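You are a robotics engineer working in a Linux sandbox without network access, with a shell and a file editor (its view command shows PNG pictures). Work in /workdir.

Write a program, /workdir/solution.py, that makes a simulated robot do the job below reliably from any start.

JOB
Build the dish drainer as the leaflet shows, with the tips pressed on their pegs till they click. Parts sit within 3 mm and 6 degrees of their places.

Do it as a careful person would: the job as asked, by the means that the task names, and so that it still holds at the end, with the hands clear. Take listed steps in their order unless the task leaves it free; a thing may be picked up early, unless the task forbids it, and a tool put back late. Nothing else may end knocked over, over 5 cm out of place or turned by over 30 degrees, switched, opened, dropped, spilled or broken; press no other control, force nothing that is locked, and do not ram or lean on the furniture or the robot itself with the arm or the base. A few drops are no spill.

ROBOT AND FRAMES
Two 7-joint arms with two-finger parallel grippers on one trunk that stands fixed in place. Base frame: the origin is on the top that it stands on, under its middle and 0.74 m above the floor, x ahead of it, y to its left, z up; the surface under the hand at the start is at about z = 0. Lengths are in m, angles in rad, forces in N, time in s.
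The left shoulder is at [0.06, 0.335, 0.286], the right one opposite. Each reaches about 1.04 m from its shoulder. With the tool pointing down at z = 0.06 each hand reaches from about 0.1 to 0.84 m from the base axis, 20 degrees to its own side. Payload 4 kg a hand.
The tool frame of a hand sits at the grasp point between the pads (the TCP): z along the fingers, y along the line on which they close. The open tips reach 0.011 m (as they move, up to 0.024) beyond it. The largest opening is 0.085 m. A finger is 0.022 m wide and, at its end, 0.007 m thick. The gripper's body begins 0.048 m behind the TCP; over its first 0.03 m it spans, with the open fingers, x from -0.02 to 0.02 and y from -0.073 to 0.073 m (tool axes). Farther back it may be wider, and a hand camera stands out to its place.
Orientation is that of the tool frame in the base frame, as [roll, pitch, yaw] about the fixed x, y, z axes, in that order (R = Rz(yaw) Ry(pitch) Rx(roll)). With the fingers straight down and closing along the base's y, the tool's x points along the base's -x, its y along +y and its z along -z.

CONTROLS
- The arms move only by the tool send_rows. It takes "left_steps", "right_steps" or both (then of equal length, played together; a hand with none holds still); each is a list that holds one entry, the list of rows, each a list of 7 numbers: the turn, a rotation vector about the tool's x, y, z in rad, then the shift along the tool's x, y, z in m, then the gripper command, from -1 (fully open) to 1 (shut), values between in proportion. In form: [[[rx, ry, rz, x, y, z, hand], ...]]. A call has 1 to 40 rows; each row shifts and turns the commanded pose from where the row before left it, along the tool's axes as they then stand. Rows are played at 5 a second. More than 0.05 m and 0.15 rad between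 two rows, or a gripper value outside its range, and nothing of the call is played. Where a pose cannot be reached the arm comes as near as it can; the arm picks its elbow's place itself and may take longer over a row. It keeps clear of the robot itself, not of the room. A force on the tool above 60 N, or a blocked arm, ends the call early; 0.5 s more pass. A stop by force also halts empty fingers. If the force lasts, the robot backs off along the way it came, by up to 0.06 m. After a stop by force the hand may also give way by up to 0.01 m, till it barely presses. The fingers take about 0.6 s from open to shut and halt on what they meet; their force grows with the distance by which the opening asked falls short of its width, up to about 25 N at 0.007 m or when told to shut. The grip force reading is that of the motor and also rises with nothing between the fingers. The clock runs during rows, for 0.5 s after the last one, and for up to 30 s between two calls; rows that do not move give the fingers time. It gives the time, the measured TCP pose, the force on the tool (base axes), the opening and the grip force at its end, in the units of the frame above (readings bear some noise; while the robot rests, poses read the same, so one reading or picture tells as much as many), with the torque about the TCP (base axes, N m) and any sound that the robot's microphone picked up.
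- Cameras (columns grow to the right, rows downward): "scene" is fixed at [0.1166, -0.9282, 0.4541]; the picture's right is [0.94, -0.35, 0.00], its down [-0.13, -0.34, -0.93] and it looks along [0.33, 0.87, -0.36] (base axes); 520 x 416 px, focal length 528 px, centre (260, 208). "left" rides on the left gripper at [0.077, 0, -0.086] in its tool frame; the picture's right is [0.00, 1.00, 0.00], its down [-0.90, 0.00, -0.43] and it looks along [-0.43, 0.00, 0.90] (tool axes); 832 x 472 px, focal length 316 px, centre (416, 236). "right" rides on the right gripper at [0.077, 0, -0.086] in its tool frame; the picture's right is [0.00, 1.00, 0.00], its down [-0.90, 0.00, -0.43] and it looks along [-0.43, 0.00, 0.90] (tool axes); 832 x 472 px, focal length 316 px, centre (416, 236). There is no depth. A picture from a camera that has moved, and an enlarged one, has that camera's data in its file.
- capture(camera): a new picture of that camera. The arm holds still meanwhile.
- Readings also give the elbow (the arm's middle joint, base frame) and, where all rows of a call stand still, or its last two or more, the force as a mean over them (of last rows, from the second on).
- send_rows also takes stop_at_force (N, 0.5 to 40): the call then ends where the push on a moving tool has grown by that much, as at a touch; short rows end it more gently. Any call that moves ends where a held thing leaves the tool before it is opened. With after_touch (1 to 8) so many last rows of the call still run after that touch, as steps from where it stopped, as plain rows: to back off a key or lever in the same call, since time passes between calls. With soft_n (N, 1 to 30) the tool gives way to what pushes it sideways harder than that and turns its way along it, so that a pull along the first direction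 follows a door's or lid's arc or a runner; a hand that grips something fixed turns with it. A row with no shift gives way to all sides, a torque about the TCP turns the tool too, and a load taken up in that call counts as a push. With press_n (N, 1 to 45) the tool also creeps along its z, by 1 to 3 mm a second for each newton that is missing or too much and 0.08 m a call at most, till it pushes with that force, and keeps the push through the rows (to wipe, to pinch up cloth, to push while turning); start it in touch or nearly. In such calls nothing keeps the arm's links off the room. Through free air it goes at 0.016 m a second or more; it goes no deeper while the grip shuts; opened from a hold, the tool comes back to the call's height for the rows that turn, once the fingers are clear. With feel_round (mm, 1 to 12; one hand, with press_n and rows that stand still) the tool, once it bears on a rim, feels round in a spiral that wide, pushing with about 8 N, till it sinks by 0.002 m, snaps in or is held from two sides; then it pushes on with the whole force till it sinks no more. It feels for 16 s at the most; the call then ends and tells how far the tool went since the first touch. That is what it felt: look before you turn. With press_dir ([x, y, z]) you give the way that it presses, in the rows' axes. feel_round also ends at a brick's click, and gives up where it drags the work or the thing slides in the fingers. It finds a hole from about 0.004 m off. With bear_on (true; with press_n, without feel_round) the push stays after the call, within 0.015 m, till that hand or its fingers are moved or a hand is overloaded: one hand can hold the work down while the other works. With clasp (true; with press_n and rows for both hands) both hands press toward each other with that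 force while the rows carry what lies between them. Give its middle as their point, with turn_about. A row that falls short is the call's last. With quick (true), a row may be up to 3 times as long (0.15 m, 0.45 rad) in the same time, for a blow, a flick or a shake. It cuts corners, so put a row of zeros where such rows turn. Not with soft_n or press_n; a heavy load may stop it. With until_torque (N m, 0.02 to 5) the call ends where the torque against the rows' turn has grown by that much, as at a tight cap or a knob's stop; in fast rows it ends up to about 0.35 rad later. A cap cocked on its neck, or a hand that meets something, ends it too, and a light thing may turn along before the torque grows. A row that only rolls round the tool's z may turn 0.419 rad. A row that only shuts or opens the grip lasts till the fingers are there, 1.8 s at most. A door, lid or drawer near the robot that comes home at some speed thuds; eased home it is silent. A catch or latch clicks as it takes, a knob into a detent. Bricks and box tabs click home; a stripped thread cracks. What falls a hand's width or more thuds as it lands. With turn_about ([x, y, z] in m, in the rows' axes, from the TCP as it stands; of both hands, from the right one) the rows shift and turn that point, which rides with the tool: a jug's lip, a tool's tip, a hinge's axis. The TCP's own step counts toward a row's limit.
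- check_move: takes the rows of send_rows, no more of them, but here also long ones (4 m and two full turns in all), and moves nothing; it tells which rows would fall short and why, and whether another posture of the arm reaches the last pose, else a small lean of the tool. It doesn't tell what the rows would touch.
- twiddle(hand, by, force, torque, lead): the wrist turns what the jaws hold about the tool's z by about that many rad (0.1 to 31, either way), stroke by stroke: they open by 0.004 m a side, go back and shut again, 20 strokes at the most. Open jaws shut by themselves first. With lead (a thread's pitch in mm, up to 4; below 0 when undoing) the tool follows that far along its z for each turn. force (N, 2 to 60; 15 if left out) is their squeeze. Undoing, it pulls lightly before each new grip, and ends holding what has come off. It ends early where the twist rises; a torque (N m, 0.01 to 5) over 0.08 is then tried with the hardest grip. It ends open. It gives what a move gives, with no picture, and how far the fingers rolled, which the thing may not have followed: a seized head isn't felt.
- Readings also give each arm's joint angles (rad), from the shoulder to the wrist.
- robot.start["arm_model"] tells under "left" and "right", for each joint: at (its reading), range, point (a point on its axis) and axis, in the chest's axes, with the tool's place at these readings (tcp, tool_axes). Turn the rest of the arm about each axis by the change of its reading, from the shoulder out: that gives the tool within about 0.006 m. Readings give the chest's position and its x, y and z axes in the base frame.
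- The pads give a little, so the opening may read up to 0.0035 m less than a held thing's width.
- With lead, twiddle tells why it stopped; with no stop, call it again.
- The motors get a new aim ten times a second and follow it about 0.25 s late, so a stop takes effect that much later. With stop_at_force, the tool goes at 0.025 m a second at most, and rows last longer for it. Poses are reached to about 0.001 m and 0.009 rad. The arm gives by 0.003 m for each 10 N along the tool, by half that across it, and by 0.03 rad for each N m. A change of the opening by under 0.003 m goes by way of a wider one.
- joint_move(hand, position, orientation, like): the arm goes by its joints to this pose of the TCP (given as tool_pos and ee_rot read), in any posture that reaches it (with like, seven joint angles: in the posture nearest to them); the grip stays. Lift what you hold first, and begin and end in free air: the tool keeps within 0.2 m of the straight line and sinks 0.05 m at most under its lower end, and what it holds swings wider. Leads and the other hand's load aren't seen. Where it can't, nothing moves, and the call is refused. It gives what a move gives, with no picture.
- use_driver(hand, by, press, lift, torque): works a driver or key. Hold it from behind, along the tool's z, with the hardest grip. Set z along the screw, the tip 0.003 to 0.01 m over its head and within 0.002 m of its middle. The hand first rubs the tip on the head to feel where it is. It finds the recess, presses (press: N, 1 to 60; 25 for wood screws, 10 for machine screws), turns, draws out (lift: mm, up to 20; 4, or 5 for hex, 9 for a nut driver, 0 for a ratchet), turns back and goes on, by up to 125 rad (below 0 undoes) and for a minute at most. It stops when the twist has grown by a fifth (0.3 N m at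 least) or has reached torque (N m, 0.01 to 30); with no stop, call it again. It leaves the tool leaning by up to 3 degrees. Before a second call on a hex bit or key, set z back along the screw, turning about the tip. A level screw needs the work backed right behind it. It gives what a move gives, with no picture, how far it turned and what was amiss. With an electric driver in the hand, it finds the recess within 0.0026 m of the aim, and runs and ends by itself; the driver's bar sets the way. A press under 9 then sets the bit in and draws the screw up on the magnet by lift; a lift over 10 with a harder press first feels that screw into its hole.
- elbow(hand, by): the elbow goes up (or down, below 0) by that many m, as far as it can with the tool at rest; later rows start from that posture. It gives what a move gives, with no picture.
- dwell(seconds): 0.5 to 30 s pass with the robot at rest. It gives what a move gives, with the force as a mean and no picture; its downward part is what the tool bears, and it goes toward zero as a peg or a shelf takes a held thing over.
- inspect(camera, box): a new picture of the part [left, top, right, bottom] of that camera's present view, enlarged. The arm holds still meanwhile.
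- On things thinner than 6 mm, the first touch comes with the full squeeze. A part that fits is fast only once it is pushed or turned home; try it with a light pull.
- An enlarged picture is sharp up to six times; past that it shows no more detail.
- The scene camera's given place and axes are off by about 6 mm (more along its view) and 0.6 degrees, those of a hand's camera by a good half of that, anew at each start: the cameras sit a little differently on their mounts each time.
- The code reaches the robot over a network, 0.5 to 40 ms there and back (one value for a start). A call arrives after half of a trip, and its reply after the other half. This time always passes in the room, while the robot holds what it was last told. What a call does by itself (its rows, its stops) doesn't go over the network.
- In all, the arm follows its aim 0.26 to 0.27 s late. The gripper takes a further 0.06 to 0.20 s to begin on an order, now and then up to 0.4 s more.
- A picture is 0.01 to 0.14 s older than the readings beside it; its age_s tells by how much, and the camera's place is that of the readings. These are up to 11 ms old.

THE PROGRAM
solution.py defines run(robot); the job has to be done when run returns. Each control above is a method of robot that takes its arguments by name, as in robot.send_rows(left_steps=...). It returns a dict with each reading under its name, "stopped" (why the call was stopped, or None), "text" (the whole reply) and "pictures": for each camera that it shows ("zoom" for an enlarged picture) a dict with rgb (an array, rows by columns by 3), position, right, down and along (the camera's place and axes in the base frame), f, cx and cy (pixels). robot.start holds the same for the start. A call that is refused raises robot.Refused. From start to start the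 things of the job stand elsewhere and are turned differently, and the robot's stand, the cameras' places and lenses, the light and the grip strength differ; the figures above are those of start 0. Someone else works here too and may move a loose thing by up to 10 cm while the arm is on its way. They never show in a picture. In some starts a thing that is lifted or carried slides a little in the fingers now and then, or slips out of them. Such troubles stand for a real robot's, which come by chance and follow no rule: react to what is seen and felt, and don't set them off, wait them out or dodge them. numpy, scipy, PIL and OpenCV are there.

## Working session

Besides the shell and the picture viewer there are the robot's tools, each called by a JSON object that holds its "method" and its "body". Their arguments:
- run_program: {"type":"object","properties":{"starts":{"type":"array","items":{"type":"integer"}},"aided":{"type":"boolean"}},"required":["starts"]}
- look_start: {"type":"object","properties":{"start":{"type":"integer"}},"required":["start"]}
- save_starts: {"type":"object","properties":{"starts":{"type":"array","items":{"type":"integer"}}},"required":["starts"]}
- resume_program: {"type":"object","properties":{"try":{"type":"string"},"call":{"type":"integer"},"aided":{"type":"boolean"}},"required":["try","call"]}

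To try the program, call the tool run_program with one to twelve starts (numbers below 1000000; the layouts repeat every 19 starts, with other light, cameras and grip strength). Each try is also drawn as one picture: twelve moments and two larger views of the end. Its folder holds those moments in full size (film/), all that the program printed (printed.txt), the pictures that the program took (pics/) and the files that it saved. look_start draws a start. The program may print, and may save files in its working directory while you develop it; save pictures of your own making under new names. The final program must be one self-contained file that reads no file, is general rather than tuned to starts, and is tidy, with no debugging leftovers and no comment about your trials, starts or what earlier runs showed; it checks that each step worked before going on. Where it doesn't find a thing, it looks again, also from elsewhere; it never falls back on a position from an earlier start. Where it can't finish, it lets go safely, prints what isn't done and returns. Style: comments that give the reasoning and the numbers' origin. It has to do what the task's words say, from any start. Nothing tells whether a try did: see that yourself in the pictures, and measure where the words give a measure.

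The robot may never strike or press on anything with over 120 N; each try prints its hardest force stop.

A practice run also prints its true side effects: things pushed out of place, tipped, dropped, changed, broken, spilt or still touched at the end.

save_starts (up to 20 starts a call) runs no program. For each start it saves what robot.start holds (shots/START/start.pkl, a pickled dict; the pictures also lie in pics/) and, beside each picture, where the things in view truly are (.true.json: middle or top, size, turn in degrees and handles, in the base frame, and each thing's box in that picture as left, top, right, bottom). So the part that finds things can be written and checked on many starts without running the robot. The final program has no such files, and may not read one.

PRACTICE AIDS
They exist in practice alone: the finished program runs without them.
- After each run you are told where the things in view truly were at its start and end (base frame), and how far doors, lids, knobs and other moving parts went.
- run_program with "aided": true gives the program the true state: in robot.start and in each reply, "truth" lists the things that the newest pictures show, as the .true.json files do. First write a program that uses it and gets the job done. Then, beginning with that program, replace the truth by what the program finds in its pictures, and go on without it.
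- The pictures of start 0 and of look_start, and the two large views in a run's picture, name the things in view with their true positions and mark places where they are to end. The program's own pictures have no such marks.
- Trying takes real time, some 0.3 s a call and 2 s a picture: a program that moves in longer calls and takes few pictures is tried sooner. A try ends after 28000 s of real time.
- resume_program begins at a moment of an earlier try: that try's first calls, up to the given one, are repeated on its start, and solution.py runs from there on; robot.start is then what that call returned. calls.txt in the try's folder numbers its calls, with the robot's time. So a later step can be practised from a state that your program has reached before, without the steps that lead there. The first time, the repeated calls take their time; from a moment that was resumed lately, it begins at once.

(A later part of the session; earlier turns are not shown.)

{"method": "run_program", "body": {"starts": [186,187,188,189,190,191,192,193,194,195,196,197]}}

```text
start 186: the program ran to its end; ended at 1482 s after 894 calls; force stops 0; side effects: none; picture: runs/030_start186/film.png
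truly, at the start (base frame, m): drainer rail middle [0.227, 0.292, 0.011], turned 98.0 degrees; drainer rail middle [0.207, -0.06, 0.011], turned -42.0 degrees; tall plate hoop middle [0.482, 0.348, 0.064], turned -94.0 degrees; tall plate hoop middle [0.44, 0.351, 0.064], turned -94.0 degrees; tall plate hoop middle [0.524, 0.345, 0.064], turned -94.0 degrees; low plate hoop middle [0.397, 0.354, 0.046], turned -94.0 degrees; low plate hoop middle [0.355, 0.356, 0.046], turned -94.0 degrees; glass peg middle [0.317, -0.202, 0.058], turned 79.0 degrees; glass peg middle [0.361, -0.21, 0.058], turned 79.0 degrees; glass peg middle [0.405, -0.219, 0.058], turned 79.0 degrees; cutlery cup middle [0.542, -0.387, 0.04], turned 42.0 degrees; cup divider middle [0.45, -0.227, 0.054], turned -101.0 degrees; cup divider middle [0.493, -0.235, 0.054], turned -101.0 degrees; peg tip middle [0.299, -0.32, 0.01], turned 5.0 degrees; peg tip middle [0.38, -0.343, 0.01], turned -122.0 degrees; peg tip middle [0.261, -0.377, 0.01], turned -28.0 degrees
truly, at the end (base frame, m): drainer rail middle [0.365, 0.087, 0.019], turned -90.0 degrees; drainer rail middle [0.465, 0.089, 0.019], turned -90.0 degrees; tall plate hoop middle [0.415, 0.124, 0.064], turned 1.0 degrees; tall plate hoop middle [0.415, 0.16, 0.064], turned 1.0 degrees; tall plate hoop middle [0.415, 0.088, 0.064], turned 1.0 degrees; low plate hoop middle [0.414, 0.016, 0.046], turned 1.0 degrees; low plate hoop middle [0.415, 0.052, 0.046], turned 1.0 degrees; glass peg middle [0.353, -0.046, 0.058], turned 103.0 degrees; glass peg middle [0.415, -0.046, 0.058], turned 103.0 degrees; glass peg middle [0.477, -0.046, 0.058], turned 80.0 degrees; cutlery cup middle [0.414, -0.104, 0.048], turned 90.0 degrees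; cup divider middle [0.435, -0.103, 0.058], turned -90.0 degrees; cup divider middle [0.393, -0.103, 0.058], turned -90.0 degrees; peg tip middle [0.477, -0.046, 0.105], turned 110.0 degrees; peg tip middle [0.415, -0.046, 0.105], turned 6.0 degrees; peg tip middle [0.353, -0.047, 0.105], turned 135.0 degrees
rail 2: it does not go in
rail 2: the left arm fell short of its pose
rail 2: the left arm fell short of its pose
rail 2: the left arm fell short of its pose
rail 2: the left arm fell short of its pose
rail 2: the left arm fell short of its pose
rail 2: the left arm fell short of its pose
rail 2: the left arm fell short of its pose
rail 2: the left arm fell short of its pose
rail 2: the left arm fell short of its pose
peg 1: the left arm fell short of its pose
peg 1: the left arm fell short of its pose
peg 1: the left arm fell short of its pose
peg 1: the left arm fell short of its pose
peg 1: the left arm fell short of its pose
peg 1: the left arm fell short of its pose
peg 1: the left arm fell short of its pose
peg 1: the left arm fell short of its pose
peg 1: the left arm fell short of its pose
peg 1: the left arm fell short of its pose
peg 2: the left arm fell short of its pose
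peg 2: the left arm fell short of its pose
peg 2: the left arm fell short of its pose
peg 2: the left arm fell short of its pose
peg 2: the left arm fell short of its pose
peg 2: the left arm fell short of its pose
peg 2: the left arm fell short of its pose
peg 2: the left arm fell short of its pose
peg 2: the left arm fell short of its pose
peg 2: the left arm fell short of its pose
peg 3: the left arm fell short of its pose
peg 3: the left arm fell short of its pose
peg 3: the left arm fell short of its pose
peg 3: the left arm fell short of its pose
peg 3: the left arm fell short of its pose
peg 3: the left arm fell short of its pose
peg 3: the left arm fell short of its pose
peg 3: the left arm fell short of its pose
peg 3: the left arm fell short of its pose
peg 3: the left arm fell short of its pose
cup: the left arm fell short of its pose
cup: the left arm fell short of its pose
cup: the left arm fell short of its pose
cup: it slipped out of the fingers
rail 2: it slipped out of the fingers
tip 1: it is not between the fingers
The drainer is built.

start 187: the program ran to its end; ended at 712 s after 491 calls; force stops 0; side effects: none; picture: runs/030_start187/film.png
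truly, at the start (base frame, m): drainer rail middle [0.196, 0.13, 0.011], turned -41.0 degrees; drainer rail middle [0.121, -0.152, 0.011], turned 44.0 degrees; tall plate hoop middle [0.442, 0.407, 0.064], turned -84.0 degrees; tall plate hoop middle [0.4, 0.403, 0.064], turned -84.0 degrees; tall plate hoop middle [0.484, 0.411, 0.064], turned -84.0 degrees; low plate hoop middle [0.357, 0.399, 0.046], turned -84.0 degrees; low plate hoop middle [0.315, 0.394, 0.046], turned -84.0 degrees; glass peg middle [0.367, -0.105, 0.058], turned 87.0 degrees; glass peg middle [0.412, -0.107, 0.058], turned 87.0 degrees; glass peg middle [0.457, -0.109, 0.058], turned 87.0 degrees; cutlery cup middle [0.393, -0.264, 0.04], turned 170.0 degrees; cup divider middle [0.502, -0.111, 0.054], turned -93.0 degrees; cup divider middle [0.546, -0.112, 0.054], turned -93.0 degrees; peg tip middle [0.313, -0.082, 0.01], turned -42.0 degrees; peg tip middle [0.29, -0.27, 0.01], turned -41.0 degrees; peg holder middle [0.455, -0.108, 0.015], turned -93.0 degrees
truly, at the end (base frame, m): drainer rail middle [0.365, 0.187, 0.019], turned -90.0 degrees; drainer rail middle [0.465, 0.189, 0.019], turned 90.0 degrees; tall plate hoop middle [0.415, 0.188, 0.064], turned 1.0 degrees; tall plate hoop middle [0.414, 0.26, 0.064], turned 1.0 degrees; tall plate hoop middle [0.415, 0.224, 0.064], turned 2.0 degrees; low plate hoop middle [0.415, 0.116, 0.046], turned 1.0 degrees; low plate hoop middle [0.415, 0.152, 0.046], turned 1.0 degrees; glass peg middle [0.415, 0.054, 0.058], turned 90.0 degrees; glass peg middle [0.353, 0.054, 0.058], turned 120.0 degrees; glass peg middle [0.477, 0.054, 0.058], turned 106.0 degrees; cutlery cup middle [0.415, -0.004, 0.048], turned 90.0 degrees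; cup divider middle [0.436, -0.003, 0.058], turned -90.0 degrees; cup divider middle [0.394, -0.003, 0.058], turned -90.0 degrees; peg tip middle [0.477, 0.054, 0.105], turned -146.0 degrees; peg tip middle [0.415, 0.054, 0.105], turned -27.0 degrees; peg tip middle [0.353, 0.054, 0.105], turned 49.0 degrees
The drainer is built.

start 188: the program ran to its end; ended at 802 s after 543 calls; force stops 0; side effects: none; picture: runs/030_start188/film.png
truly, at the start (base frame, m): drainer rail middle [0.191, -0.207, 0.011], turned -125.0 degrees; tall plate hoop middle [0.459, 0.281, 0.064], turned -117.0 degrees; tall plate hoop middle [0.422, 0.301, 0.064], turned -117.0 degrees; tall plate hoop middle [0.496, 0.262, 0.064], turned -117.0 degrees; low plate hoop middle [0.383, 0.321, 0.046], turned -117.0 degrees; low plate hoop middle [0.346, 0.34, 0.046], turned -117.0 degrees; glass peg middle [0.312, -0.256, 0.058], turned 91.0 degrees; glass peg middle [0.357, -0.256, 0.058], turned 91.0 degrees; glass peg middle [0.402, -0.255, 0.058], turned 91.0 degrees; cutlery cup middle [0.531, -0.364, 0.04], turned 69.0 degrees; cup divider middle [0.447, -0.255, 0.054], turned -89.0 degrees; cup divider middle [0.491, -0.254, 0.054], turned -89.0 degrees; peg tip middle [0.365, -0.319, 0.01], turned 81.0 degrees; peg tip middle [0.353, -0.386, 0.01], turned 124.0 degrees; peg tip middle [0.47, -0.447, 0.01], turned 165.0 degrees; peg holder middle [0.4, -0.255, 0.015], turned -89.0 degrees
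truly, at the end (base frame, m): drainer rail middle [0.465, 0.039, 0.019], turned 90.0 degrees; drainer rail middle [0.365, 0.038, 0.019], turned -90.0 degrees; tall plate hoop middle [0.416, 0.038, 0.064], turned 1.0 degrees; tall plate hoop middle [0.416, 0.074, 0.064], turned 1.0 degrees; tall plate hoop middle [0.415, 0.111, 0.064], turned 1.0 degrees; low plate hoop middle [0.415, -0.034, 0.046], turned 2.0 degrees; low plate hoop middle [0.415, 0.002, 0.046], turned 1.0 degrees; glass peg middle [0.353, -0.096, 0.058], turned 120.0 degrees; glass peg middle [0.415, -0.096, 0.058], turned 105.0 degrees; glass peg middle [0.477, -0.096, 0.058], turned 104.0 degrees; cutlery cup middle [0.415, -0.154, 0.048], turned 90.0 degrees; cup divider middle [0.436, -0.153, 0.058], turned -90.0 degrees; cup divider middle [0.393, -0.154, 0.058], turned -90.0 degrees; peg tip middle [0.353, -0.096, 0.105], turned -149.0 degrees; peg tip middle [0.415, -0.096, 0.105], turned -176.0 degrees; peg tip middle [0.477, -0.096, 0.105], turned -150.0 degrees
tip 2: it is not between the fingers
The drainer is built.

start 189: the program ran to its end; ended at 724 s after 488 calls; force stops 0; side effects: none; picture: runs/030_start189/film.png
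truly, at the start (base frame, m): drainer rail middle [0.18, 0.127, 0.011], turned -33.0 degrees; drainer rail middle [0.156, -0.087, 0.011], turned 161.0 degrees; tall plate hoop middle [0.392, 0.299, 0.064], turned -88.0 degrees; tall plate hoop middle [0.35, 0.297, 0.064], turned -88.0 degrees; tall plate hoop middle [0.434, 0.3, 0.064], turned -88.0 degrees; low plate hoop middle [0.307, 0.296, 0.046], turned -88.0 degrees; low plate hoop middle [0.265, 0.294, 0.046], turned -88.0 degrees; glass peg middle [0.29, -0.265, 0.058], turned 73.0 degrees; glass peg middle [0.333, -0.279, 0.058], turned 73.0 degrees; glass peg middle [0.376, -0.292, 0.058], turned 73.0 degrees; cutlery cup middle [0.484, -0.454, 0.04], turned 132.0 degrees; cup divider middle [0.42, -0.305, 0.054], turned -107.0 degrees; cup divider middle [0.462, -0.317, 0.054], turned -107.0 degrees; peg tip middle [0.269, -0.418, 0.01], turned 115.0 degrees; peg tip middle [0.601, -0.283, 0.01], turned -62.0 degrees; peg tip middle [0.162, -0.226, 0.01], turned 114.0 degrees
truly, at the end (base frame, m): drainer rail middle [0.364, 0.036, 0.019], turned -90.0 degrees; drainer rail middle [0.464, 0.038, 0.019], turned -90.0 degrees; tall plate hoop middle [0.415, 0.037, 0.064], turned 2.0 degrees; tall plate hoop middle [0.414, 0.109, 0.064], turned 2.0 degrees; tall plate hoop middle [0.415, 0.073, 0.064], turned 2.0 degrees; low plate hoop middle [0.415, -0.035, 0.046], turned 2.0 degrees; low plate hoop middle [0.414, 0.001, 0.046], turned -178.0 degrees; glass peg middle [0.353, -0.097, 0.058], turned 165.0 degrees; glass peg middle [0.415, -0.097, 0.058], turned 90.0 degrees; glass peg middle [0.476, -0.097, 0.058], turned 90.0 degrees; cutlery cup middle [0.416, -0.155, 0.048], turned 90.0 degrees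; cup divider middle [0.437, -0.155, 0.058], turned -89.0 degrees; cup divider middle [0.395, -0.155, 0.058], turned -89.0 degrees; peg tip middle [0.415, -0.097, 0.105], turned -95.0 degrees; peg tip middle [0.476, -0.097, 0.105], turned -46.0 degrees; peg tip middle [0.353, -0.097, 0.105], turned -155.0 degrees
The drainer is built.

start 190: the program ran to its end; ended at 773 s after 525 calls; force stops 0; side effects: none; picture: runs/030_start190/film.png
truly, at the start (base frame, m): drainer rail middle [0.187, 0.247, 0.011], turned 71.0 degrees; drainer rail middle [0.166, -0.017, 0.011], turned -125.0 degrees; tall plate hoop middle [0.43, 0.369, 0.064], turned -83.0 degrees; tall plate hoop middle [0.389, 0.364, 0.064], turned -83.0 degrees; tall plate hoop middle [0.472, 0.374, 0.064], turned -83.0 degrees; low plate hoop middle [0.346, 0.358, 0.046], turned -83.0 degrees; low plate hoop middle [0.304, 0.353, 0.046], turned -83.0 degrees; glass peg middle [0.32, -0.233, 0.058], turned 93.0 degrees; glass peg middle [0.364, -0.231, 0.058], turned 93.0 degrees; glass peg middle [0.409, -0.229, 0.058], turned 93.0 degrees; cutlery cup middle [0.508, -0.365, 0.04], turned -109.0 degrees; cup divider middle [0.455, -0.227, 0.054], turned -87.0 degrees; cup divider middle [0.499, -0.224, 0.054], turned -87.0 degrees; peg tip middle [0.17, -0.348, 0.01], turned 57.0 degrees; peg tip middle [0.224, -0.186, 0.01], turned 172.0 degrees; peg tip middle [0.362, -0.365, 0.01], turned 87.0 degrees
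truly, at the end (base frame, m): drainer rail middle [0.366, 0.089, 0.019], turned 88.0 degrees; drainer rail middle [0.466, 0.087, 0.019], turned -92.0 degrees; tall plate hoop middle [0.419, 0.161, 0.064], turned -1.0 degrees; tall plate hoop middle [0.417, 0.087, 0.064], turned 0.0 degrees; tall plate hoop middle [0.418, 0.123, 0.064], turned 0.0 degrees; low plate hoop middle [0.414, 0.015, 0.046], turned -1.0 degrees; low plate hoop middle [0.415, 0.052, 0.046], turned -1.0 degrees; glass peg middle [0.349, -0.045, 0.058], turned 118.0 degrees; glass peg middle [0.411, -0.046, 0.058], turned 118.0 degrees; glass peg middle [0.473, -0.048, 0.058], turned 103.0 degrees; cutlery cup middle [0.409, -0.104, 0.048], turned -92.0 degrees; cup divider middle [0.43, -0.104, 0.058], turned -92.0 degrees; cup divider middle [0.388, -0.103, 0.058], turned -92.0 degrees; peg tip middle [0.349, -0.045, 0.105], turned -140.0 degrees; peg tip middle [0.411, -0.047, 0.105], turned -88.0 degrees; peg tip middle [0.473, -0.048, 0.105], turned 130.0 degrees
The drainer is built.

start 191: the program ran to its end; ended at 717 s after 500 calls; force stops 0; side effects: none; picture: runs/030_start191/film.png
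truly, at the start (base frame, m): drainer rail middle [0.256, 0.112, 0.011], turned -104.0 degrees; drainer rail middle [0.161, -0.093, 0.011], turned -88.0 degrees; tall plate hoop middle [0.46, 0.34, 0.064], turned -83.0 degrees; tall plate hoop middle [0.418, 0.335, 0.064], turned -83.0 degrees; tall plate hoop middle [0.502, 0.345, 0.064], turned -83.0 degrees; low plate hoop middle [0.375, 0.33, 0.046], turned -83.0 degrees; low plate hoop middle [0.333, 0.326, 0.046], turned -83.0 degrees; glass peg middle [0.34, -0.228, 0.058], turned 77.0 degrees; glass peg middle [0.384, -0.238, 0.058], turned 77.0 degrees; glass peg middle [0.428, -0.248, 0.058], turned 77.0 degrees; cutlery cup middle [0.267, -0.102, 0.04], turned 4.0 degrees; cup divider middle [0.472, -0.258, 0.054], turned -103.0 degrees; cup divider middle [0.515, -0.268, 0.054], turned -103.0 degrees; peg tip middle [0.289, -0.337, 0.01], turned -123.0 degrees; peg tip middle [0.243, -0.288, 0.01], turned -174.0 degrees; peg tip middle [0.644, -0.364, 0.01], turned 156.0 degrees
truly, at the end (base frame, m): drainer rail middle [0.465, 0.089, 0.019], turned -90.0 degrees; drainer rail middle [0.365, 0.088, 0.019], turned -90.0 degrees; tall plate hoop middle [0.414, 0.088, 0.064], turned 1.0 degrees; tall plate hoop middle [0.414, 0.124, 0.064], turned 1.0 degrees; tall plate hoop middle [0.415, 0.16, 0.064], turned 1.0 degrees; low plate hoop middle [0.415, 0.016, 0.046], turned 1.0 degrees; low plate hoop middle [0.415, 0.052, 0.046], turned 1.0 degrees; glass peg middle [0.353, -0.046, 0.058], turned 105.0 degrees; glass peg middle [0.477, -0.046, 0.058], turned 90.0 degrees; glass peg middle [0.415, -0.046, 0.058], turned 104.0 degrees; cutlery cup middle [0.416, -0.104, 0.048], turned -90.0 degrees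; cup divider middle [0.437, -0.103, 0.058], turned -90.0 degrees; cup divider middle [0.395, -0.103, 0.058], turned -90.0 degrees; peg tip middle [0.415, -0.046, 0.105], turned 11.0 degrees; peg tip middle [0.353, -0.046, 0.105], turned -40.0 degrees; peg tip middle [0.477, -0.046, 0.105], turned -159.0 degrees
The drainer is built.

start 192: the program ran to its end; ended at 784 s after 518 calls; force stops 0; side effects: none; picture: runs/030_start192/film.png
truly, at the start (base frame, m): drainer rail middle [0.186, 0.156, 0.011], turned 69.0 degrees; drainer rail middle [0.156, -0.121, 0.011], turned -72.0 degrees; tall plate hoop middle [0.454, 0.335, 0.064], turned -88.0 degrees; tall plate hoop middle [0.412, 0.334, 0.064], turned -88.0 degrees; tall plate hoop middle [0.496, 0.336, 0.064], turned -88.0 degrees; low plate hoop middle [0.369, 0.333, 0.046], turned -88.0 degrees; low plate hoop middle [0.327, 0.332, 0.046], turned -88.0 degrees; glass peg middle [0.337, -0.21, 0.058], turned 90.0 degrees; glass peg middle [0.382, -0.21, 0.058], turned 90.0 degrees; glass peg middle [0.427, -0.21, 0.058], turned 90.0 degrees; cutlery cup middle [0.378, -0.407, 0.04], turned 52.0 degrees; cup divider middle [0.472, -0.21, 0.054], turned -90.0 degrees; cup divider middle [0.516, -0.21, 0.054], turned -90.0 degrees; peg tip middle [0.159, -0.288, 0.01], turned 69.0 degrees; peg tip middle [0.408, -0.278, 0.01], turned -35.0 degrees; peg tip middle [0.497, -0.305, 0.01], turned -126.0 degrees
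truly, at the end (base frame, m): drainer rail middle [0.464, 0.09, 0.019], turned 90.0 degrees; drainer rail middle [0.364, 0.09, 0.019], turned -90.0 degrees; tall plate hoop middle [0.415, 0.126, 0.064], turned 1.0 degrees; tall plate hoop middle [0.415, 0.161, 0.064], turned 1.0 degrees; tall plate hoop middle [0.415, 0.09, 0.064], turned 1.0 degrees; low plate hoop middle [0.414, 0.018, 0.046], turned 1.0 degrees; low plate hoop middle [0.415, 0.054, 0.046], turned 1.0 degrees; glass peg middle [0.351, -0.044, 0.058], turned 103.0 degrees; glass peg middle [0.413, -0.044, 0.058], turned 120.0 degrees; glass peg middle [0.474, -0.044, 0.058], turned 106.0 degrees; cutlery cup middle [0.413, -0.102, 0.048], turned 90.0 degrees; cup divider middle [0.434, -0.101, 0.058], turned -90.0 degrees; cup divider middle [0.392, -0.101, 0.058], turned -90.0 degrees; peg tip middle [0.351, -0.044, 0.105], turned -158.0 degrees; peg tip middle [0.474, -0.045, 0.105], turned -6.0 degrees; peg tip middle [0.413, -0.044, 0.105], turned -35.0 degrees
rail 1: it is not between the fingers
The drainer is built.

start 193: the program ran to its end; ended at 761 s after 514 calls; force stops 0; side effects: none; picture: runs/030_start193/film.png
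truly, at the start (base frame, m): drainer rail middle [0.152, 0.129, 0.011], turned -130.0 degrees; drainer rail middle [0.152, -0.2, 0.011], turned -83.0 degrees; tall plate hoop middle [0.473, 0.35, 0.064], turned -84.0 degrees; tall plate hoop middle [0.431, 0.345, 0.064], turned -84.0 degrees; tall plate hoop middle [0.514, 0.354, 0.064], turned -84.0 degrees; low plate hoop middle [0.387, 0.341, 0.046], turned -84.0 degrees; low plate hoop middle [0.346, 0.337, 0.046], turned -84.0 degrees; glass peg middle [0.381, -0.245, 0.058], turned 101.0 degrees; glass peg middle [0.425, -0.237, 0.058], turned 101.0 degrees; glass peg middle [0.47, -0.228, 0.058], turned 101.0 degrees; cutlery cup middle [0.36, -0.356, 0.04], turned -107.0 degrees; cup divider middle [0.514, -0.219, 0.054], turned -79.0 degrees; cup divider middle [0.557, -0.21, 0.054], turned -79.0 degrees; peg tip middle [0.236, -0.234, 0.01], turned -76.0 degrees; peg tip middle [0.253, -0.396, 0.01], turned 167.0 degrees; peg tip middle [0.597, -0.332, 0.01], turned 140.0 degrees
truly, at the end (base frame, m): drainer rail middle [0.465, 0.088, 0.019], turned -90.0 degrees; drainer rail middle [0.365, 0.088, 0.019], turned -90.0 degrees; tall plate hoop middle [0.415, 0.088, 0.064], turned 1.0 degrees; tall plate hoop middle [0.416, 0.16, 0.064], turned 1.0 degrees; tall plate hoop middle [0.416, 0.124, 0.064], turned 1.0 degrees; low plate hoop middle [0.415, 0.016, 0.046], turned 1.0 degrees; low plate hoop middle [0.415, 0.052, 0.046], turned 1.0 degrees; glass peg middle [0.353, -0.046, 0.058], turned 135.0 degrees; glass peg middle [0.415, -0.046, 0.058], turned 135.0 degrees; glass peg middle [0.477, -0.046, 0.058], turned 120.0 degrees; cutlery cup middle [0.416, -0.104, 0.048], turned -90.0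 degrees; cup divider middle [0.437, -0.103, 0.058], turned -89.0 degrees; cup divider middle [0.395, -0.104, 0.058], turned -89.0 degrees; peg tip middle [0.415, -0.046, 0.105], turned 45.0 degrees; peg tip middle [0.353, -0.046, 0.105], turned 31.0 degrees; peg tip middle [0.477, -0.046, 0.105], turned -175.0 degrees
The drainer is built.

start 194: the program ran to its end; ended at 778 s after 524 calls; force stops 0; side effects: none; picture: runs/030_start194/film.png
truly, at the start (base frame, m): drainer rail middle [0.195, 0.141, 0.011], turned 31.0 degrees; drainer rail middle [0.194, -0.133, 0.011], turned -49.0 degrees; tall plate hoop middle [0.493, 0.273, 0.064], turned -81.0 degrees; tall plate hoop middle [0.452, 0.266, 0.064], turned -81.0 degrees; tall plate hoop middle [0.535, 0.279, 0.064], turned -81.0 degrees; low plate hoop middle [0.409, 0.26, 0.046], turned -81.0 degrees; low plate hoop middle [0.367, 0.253, 0.046], turned -81.0 degrees; glass peg middle [0.316, -0.343, 0.058], turned 104.0 degrees; glass peg middle [0.36, -0.332, 0.058], turned 104.0 degrees; glass peg middle [0.404, -0.321, 0.058], turned 104.0 degrees; cutlery cup middle [0.404, -0.463, 0.04], turned 163.0 degrees; cup divider middle [0.447, -0.31, 0.054], turned -76.0 degrees; cup divider middle [0.49, -0.3, 0.054], turned -76.0 degrees; peg tip middle [0.574, -0.409, 0.01], turned 73.0 degrees; peg tip middle [0.638, -0.377, 0.01], turned 13.0 degrees; peg tip middle [0.301, -0.569, 0.01], turned 62.0 degrees
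truly, at the end (base frame, m): drainer rail middle [0.365, -0.012, 0.019], turned 90.0 degrees; drainer rail middle [0.465, -0.011, 0.019], turned -90.0 degrees; tall plate hoop middle [0.414, 0.024, 0.064], turned 2.0 degrees; tall plate hoop middle [0.415, -0.012, 0.064], turned 1.0 degrees; tall plate hoop middle [0.414, 0.06, 0.064], turned 2.0 degrees; low plate hoop middle [0.416, -0.084, 0.046], turned -179.0 degrees; low plate hoop middle [0.414, -0.048, 0.046], turned 1.0 degrees; glass peg middle [0.353, -0.146, 0.058], turned -165.0 degrees; glass peg middle [0.415, -0.146, 0.058], turned 135.0 degrees; glass peg middle [0.477, -0.146, 0.058], turned 135.0 degrees; cutlery cup middle [0.415, -0.204, 0.048], turned 89.0 degrees; cup divider middle [0.436, -0.204, 0.058], turned -91.0 degrees; cup divider middle [0.393, -0.204, 0.058], turned -91.0 degrees; peg tip middle [0.415, -0.146, 0.105], turned 81.0 degrees; peg tip middle [0.353, -0.146, 0.105], turned 28.0 degrees; peg tip middle [0.477, -0.146, 0.105], turned 121.0 degrees
tip 2: it is not between the fingers
The drainer is built.

start 195: the program ran to its end; ended at 782 s after 532 calls; force stops 0; side effects: none; picture: runs/030_start195/film.png
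truly, at the start (base frame, m): drainer rail middle [0.112, 0.029, 0.011], turned 108.0 degrees; drainer rail middle [0.214, 0.034, 0.011], turned -83.0 degrees; tall plate hoop middle [0.436, 0.381, 0.064], turned -72.0 degrees; tall plate hoop middle [0.396, 0.368, 0.064], turned -72.0 degrees; tall plate hoop middle [0.476, 0.394, 0.064], turned -72.0 degrees; low plate hoop middle [0.355, 0.354, 0.046], turned -72.0 degrees; low plate hoop middle [0.315, 0.341, 0.046], turned -72.0 degrees; glass peg middle [0.28, -0.196, 0.058], turned 91.0 degrees; glass peg middle [0.325, -0.195, 0.058], turned 91.0 degrees; glass peg middle [0.37, -0.194, 0.058], turned 91.0 degrees; cutlery cup middle [0.359, -0.352, 0.04], turned -147.0 degrees; cup divider middle [0.416, -0.194, 0.054], turned -89.0 degrees; cup divider middle [0.46, -0.193, 0.054], turned -89.0 degrees; peg tip middle [0.196, -0.416, 0.01], turned -123.0 degrees; peg tip middle [0.511, -0.299, 0.01], turned 132.0 degrees; peg tip middle [0.271, -0.316, 0.01], turned -81.0 degrees
truly, at the end (base frame, m): drainer rail middle [0.365, 0.088, 0.019], turned 90.0 degrees; drainer rail middle [0.465, 0.089, 0.019], turned -90.0 degrees; tall plate hoop middle [0.416, 0.16, 0.064], turned 1.0 degrees; tall plate hoop middle [0.416, 0.124, 0.064], turned 1.0 degrees; tall plate hoop middle [0.415, 0.088, 0.064], turned 1.0 degrees; low plate hoop middle [0.416, 0.016, 0.046], turned 1.0 degrees; low plate hoop middle [0.415, 0.053, 0.046], turned 1.0 degrees; glass peg middle [0.353, -0.046, 0.058], turned 104.0 degrees; glass peg middle [0.415, -0.046, 0.058], turned 104.0 degrees; glass peg middle [0.477, -0.046, 0.058], turned 89.0 degrees; cutlery cup middle [0.416, -0.104, 0.048], turned 90.0 degrees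; cup divider middle [0.437, -0.104, 0.058], turned -90.0 degrees; cup divider middle [0.395, -0.104, 0.058], turned -90.0 degrees; peg tip middle [0.415, -0.046, 0.105], turned 43.0 degrees; peg tip middle [0.477, -0.046, 0.105], turned 177.0 degrees; peg tip middle [0.353, -0.046, 0.105], turned -173.0 degrees
rail 1: it slipped out of the fingers
The drainer is built.

start 196: the program ran to its end; ended at 1054 s after 558 calls; force stops 0; side effects: none; picture: runs/030_start196/film.png
truly, at the start (base frame, m): drainer rail middle [0.222, 0.22, 0.011], turned -83.0 degrees; drainer rail middle [0.148, -0.094, 0.011], turned -83.0 degrees; tall plate hoop middle [0.468, 0.318, 0.064], turned -80.0 degrees; tall plate hoop middle [0.426, 0.31, 0.064], turned -80.0 degrees; tall plate hoop middle [0.509, 0.325, 0.064], turned -80.0 degrees; low plate hoop middle [0.383, 0.302, 0.046], turned -80.0 degrees; low plate hoop middle [0.342, 0.295, 0.046], turned -80.0 degrees; glass peg middle [0.306, -0.207, 0.058], turned 86.0 degrees; glass peg middle [0.351, -0.21, 0.058], turned 86.0 degrees; glass peg middle [0.396, -0.213, 0.058], turned 86.0 degrees; cutlery cup middle [0.606, -0.277, 0.04], turned 103.0 degrees; cup divider middle [0.441, -0.216, 0.054], turned -94.0 degrees; cup divider middle [0.485, -0.219, 0.054], turned -94.0 degrees; peg tip middle [0.489, -0.369, 0.01], turned 105.0 degrees; peg tip middle [0.428, -0.345, 0.01], turned 146.0 degrees; peg tip middle [0.162, -0.269, 0.01], turned -40.0 degrees
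truly, at the end (base frame, m): drainer rail middle [0.27, 0.374, 0.011], turned -83.0 degrees; drainer rail middle [0.464, 0.089, 0.019], turned -90.0 degrees; tall plate hoop middle [0.467, 0.319, 0.064], turned -81.0 degrees; tall plate hoop middle [0.426, 0.312, 0.064], turned -81.0 degrees; tall plate hoop middle [0.508, 0.325, 0.064], turned -81.0 degrees; low plate hoop middle [0.387, 0.303, 0.057], turned -84.0 degrees; low plate hoop middle [0.339, 0.304, 0.046], turned -81.0 degrees; glass peg middle [0.306, -0.207, 0.058], turned 86.0 degrees; glass peg middle [0.351, -0.21, 0.058], turned 86.0 degrees; glass peg middle [0.396, -0.213, 0.058], turned 86.0 degrees; cutlery cup middle [0.606, -0.277, 0.04], turned 103.0 degrees; cup divider middle [0.441, -0.216, 0.054], turned -94.0 degrees; cup divider middle [0.485, -0.219, 0.054], turned -94.0 degrees; peg tip middle [0.489, -0.369, 0.01], turned 105.0 degrees; peg tip middle [0.428, -0.345, 0.01], turned 146.0 degrees; peg tip middle [0.162, -0.269, 0.01], turned -40.0 degrees
ell short of its pose
cup: the left arm fell short of its pose
cup: the left arm fell short of its pose
cup: the left arm fell short of its pose
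cup: the left arm fell short of its pose
rail 2: the left arm fell short of its pose
rail 2: the left arm fell short of its pose
rail 2: the left arm fell short of its pose
rail 2: the left arm fell short of its pose
rail 2: the left arm fell short of its pose
rail 2: the left arm fell short of its pose
rail 2: the left arm fell short of its pose
rail 2: the left arm fell short of its pose
rail 2: the left arm fell short of its pose
rail 2: the left arm fell short of its pose
peg 1: the left arm fell short of its pose
peg 1: the left arm fell short of its pose
peg 1: the left arm fell short of its pose
peg 1: the left arm fell short of its pose
peg 1: the left arm fell short of its pose
peg 1: the left arm fell short of its pose
peg 1: the left arm fell short of its pose
peg 1: the left arm fell short of its pose
peg 1: the left arm fell short of its pose
peg 1: the left arm fell short of its pose
peg 2: the left arm fell short of its pose
peg 2: the left arm fell short of its pose
peg 2: the left arm fell short of its pose
peg 2: the left arm fell short of its pose
peg 2: the left arm fell short of its pose
peg 2: the left arm fell short of its pose
peg 2: the left arm fell short of its pose
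peg 2: the left arm fell short of its pose
peg 2: the left arm fell short of its pose
peg 2: the left arm fell short of its pose
peg 3: the left arm fell short of its pose
peg 3: the left arm fell short of its pose
peg 3: the left arm fell short of its pose
peg 3: the left arm fell short of its pose
peg 3: the left arm fell short of its pose
peg 3: the left arm fell short of its pose
peg 3: the left arm fell short of its pose
peg 3: the left arm fell short of its pose
peg 3: the left arm fell short of its pose
peg 3: the left arm fell short of its pose
cup: the left arm fell short of its pose
cup: the left arm fell short of its pose
cup: the left arm fell short of its pose
cup: the left arm fell short of its pose
cup: the left arm fell short of its pose
cup: the left arm fell short of its pose
cup: the left arm fell short of its pose
cup: the left arm fell short of its pose
cup: the left arm fell short of its pose
cup: the left arm fell short of its pose
Broke off: the left arm fell short of its pose
Not done: rail 2, hoop 4, hoop 3, hoop 2, hoop 1, hoop 5, peg 1, peg 2, peg 3, tip 1, tip 2, tip 3, cup, divider 1, divider 2.

start 197: the program ran to its end; ended at 882 s after 584 calls; force stops 0; side effects: none; picture: runs/030_start197/film.png
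truly, at the start (base frame, m): drainer rail middle [0.184, 0.173, 0.011], turned 16.0 degrees; drainer rail middle [0.172, -0.043, 0.011], turned 135.0 degrees; tall plate hoop middle [0.351, 0.334, 0.064], turned -87.0 degrees; tall plate hoop middle [0.309, 0.332, 0.064], turned -87.0 degrees; tall plate hoop middle [0.392, 0.336, 0.064], turned -87.0 degrees; low plate hoop middle [0.265, 0.33, 0.046], turned -87.0 degrees; low plate hoop middle [0.223, 0.327, 0.046], turned -87.0 degrees; glass peg middle [0.319, -0.232, 0.058], turned 96.0 degrees; glass peg middle [0.364, -0.227, 0.058], turned 96.0 degrees; glass peg middle [0.409, -0.222, 0.058], turned 96.0 degrees; cutlery cup middle [0.508, -0.401, 0.04], turned -142.0 degrees; cup divider middle [0.454, -0.218, 0.054], turned -84.0 degrees; cup divider middle [0.497, -0.213, 0.054], turned -84.0 degrees; peg tip middle [0.223, -0.213, 0.01], turned -40.0 degrees; peg tip middle [0.224, -0.324, 0.01], turned 98.0 degrees; peg tip middle [0.62, -0.235, 0.01], turned 70.0 degrees
truly, at the end (base frame, m): drainer rail middle [0.365, 0.087, 0.019], turned -90.0 degrees; drainer rail middle [0.464, 0.089, 0.019], turned -90.0 degrees; tall plate hoop middle [0.414, 0.124, 0.064], turned 1.0 degrees; tall plate hoop middle [0.415, 0.16, 0.064], turned 1.0 degrees; tall plate hoop middle [0.414, 0.088, 0.064], turned 1.0 degrees; low plate hoop middle [0.414, 0.016, 0.046], turned -179.0 degrees; low plate hoop middle [0.415, 0.052, 0.046], turned -179.0 degrees; glass peg middle [0.353, -0.046, 0.058], turned 120.0 degrees; glass peg middle [0.477, -0.046, 0.058], turned 106.0 degrees; glass peg middle [0.415, -0.046, 0.058], turned 120.0 degrees; cutlery cup middle [0.415, -0.104, 0.048], turned -90.0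 degrees; cup divider middle [0.437, -0.103, 0.058], turned -90.0 degrees; cup divider middle [0.394, -0.104, 0.058], turned -89.0 degrees; peg tip middle [0.415, -0.046, 0.105], turned 92.0 degrees; peg tip middle [0.353, -0.046, 0.105], turned -127.0 degrees; peg tip middle [0.477, -0.046, 0.105], turned 85.0 degrees
rail 1: it slipped out of the fingers
tip 2: it is not between the fingers
The drainer is built.
```

```bash
cd /workdir; cmp solution.py tmp/final_030.py && echo same; for s in 186 196; do echo == $s; uniq -c runs/030_start$s/printed.txt; done; sed -n 60,200p runs/030_start196/calls.txt | awk '{printf "%s:%s:%s ", $1,$2,$4}'; echo; ls runs/030_start196/pics | grep png | tr '\n' ' '
```

```text
same
== 186
      1 rail 2: it does not go in
      9 rail 2: the left arm fell short of its pose
     10 peg 1: the left arm fell short of its pose
     10 peg 2: the left arm fell short of its pose
     10 peg 3: the left arm fell short of its pose
      3 cup: the left arm fell short of its pose
      1 cup: it slipped out of the fingers
      1 rail 2: it slipped out of the fingers
      1 tip 1: it is not between the fingers
      1 The drainer is built.
== 196
      1 rail 2: it does not go in
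      9 rail 2: the left arm fell short of its pose
     10 peg 1: the left arm fell short of its pose
     10 peg 2: the left arm fell short of its pose
     10 peg 3: the left arm fell short of its pose
     10 cup: the left arm fell short of its pose
     10 rail 2: the left arm fell short of its pose
     10 peg 1: the left arm fell short of its pose
     10 peg 2: the left arm fell short of its pose
     10 peg 3: the left arm fell short of its pose
     10 cup: the left arm fell short of its pose
      1 Broke off: the left arm fell short of its pose
      1 Not done: rail 2, hoop 4, hoop 3, hoop 2, hoop 1, hoop 5, peg 1, peg 2, peg 3, tip 1, tip 2, tip 3, cup, divider 1, divider 2.
60:127.8:send_rows 61:129.8:send_rows 62:130.5:send_rows 63:130.6:check_move 64:134.3:send_rows 65:134.4:capture 66:136.6:send_rows 67:137.4:send_rows 68:137.4:capture 69:138.4:send_rows 70:140.6:send_rows 71:142.3:send_rows 72:144.1:send_rows 73:145.2:send_rows 74:147.0:send_rows 75:147.0:inspect 76:148.3:send_rows 77:148.4:check_move 78:151.3:send_rows 79:151.3:inspect 80:153.6:send_rows 81:154.5:send_rows 82:157.3:send_rows 83:157.3:capture 84:158.5:send_rows 85:160.5:send_rows 86:161.2:send_rows 87:161.3:check_move 88:164.4:send_rows 89:164.4:capture 90:167.4:send_rows 91:168.2:send_rows 92:168.2:capture 93:169.2:send_rows 94:170.9:send_rows 95:188.1:send_rows 96:188.8:send_rows 97:190.0:send_rows 98:191.7:send_rows 99:192.7:send_rows 100:194.5:send_rows 101:195.4:send_rows 102:197.2:send_rows 103:199.8:send_rows 104:199.8:capture 105:202.6:send_rows 106:203.3:send_rows 107:203.4:capture 108:204.4:send_rows 109:206.5:send_rows 110:223.7:send_rows 111:224.8:send_rows 112:227.0:send_rows 113:227.0:capture 114:230.2:send_rows 115:231.0:send_rows 116:231.0:inspect 117:232.1:send_rows 118:233.1:send_rows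 119:234.0:send_rows 120:235.6:send_rows 121:252.8:send_rows 122:254.0:send_rows 123:256.1:send_rows 124:256.2:capture 125:258.6:send_rows 126:259.4:send_rows 127:259.4:inspect 128:260.5:send_rows 129:262.1:send_rows 130:279.2:send_rows 131:280.5:send_rows 132:282.6:send_rows 133:282.7:capture 134:285.8:send_rows 135:286.5:send_rows 136:286.5:inspect 137:287.6:send_rows 138:288.9:send_rows 139:306.1:send_rows 140:307.2:send_rows 141:309.4:send_rows 142:309.4:capture 143:311.6:send_rows 144:312.3:send_rows 145:312.4:inspect 146:313.5:send_rows 147:314.4:send_rows 148:315.4:send_rows 149:316.8:send_rows 150:334.0:send_rows 151:335.0:send_rows 152:337.1:send_rows 153:337.2:check_move 154:339.7:send_rows 155:341.6:joint_move 156:344.9:send_rows 157:344.9:check_move 158:347.3:send_rows 159:348.9:joint_move 160:352.3:send_rows 161:352.3:check_move 162:354.7:send_rows 163:356.3:joint_move 164:359.3:send_rows 165:359.4:check_move 166:361.7:send_rows 167:363.0:joint_move 168:366.4:send_rows 169:366.5:check_move 170:368.8:send_rows 171:370.5:joint_move 172:373.6:send_rows 173:373.6:check_move 174:376.0:send_rows 175:377.4:joint_move 176:380.7:send_rows 177:380.8:check_move 178:383.1:send_rows 179:384.7:joint_move 180:388.1:send_rows 181:388.1:check_move 182:390.5:send_rows 183:392.2:joint_move 184:395.3:send_rows 185:395.4:check_move 186:397.7:send_rows 187:399.1:joint_move 188:402.4:send_rows 189:402.5:check_move 190:404.8:send_rows 191:406.4:joint_move 192:409.7:send_rows 193:409.8:check_move 194:412.1:send_rows 195:413.7:joint_move 196:416.7:send_rows 197:416.7:check_move 198:419.1:send_rows 199:420.4:joint_move 200:423.8:send_rows 
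000_left.png 000_right.png 000_scene.png 010_left.png 014_left.png 017_left.png 025_right.png 029_right.png 032_right.png 036_zoom.png 040_zoom.png 043_zoom.png 047_zoom.png 053_zoom.png 057_zoom.png 061_zoom.png 064_zoom.png 070_zoom.png 073_left.png 080_left.png 084_left.png 092_zoom.png 096_zoom.png 101_left.png 108_left.png 111_left.png 125_left.png 128_left.png 135_left.png 138_zoom.png 148_left.png 151_zoom.png 158_left.png 161_zoom.png 168_left.png 171_zoom.png 
```

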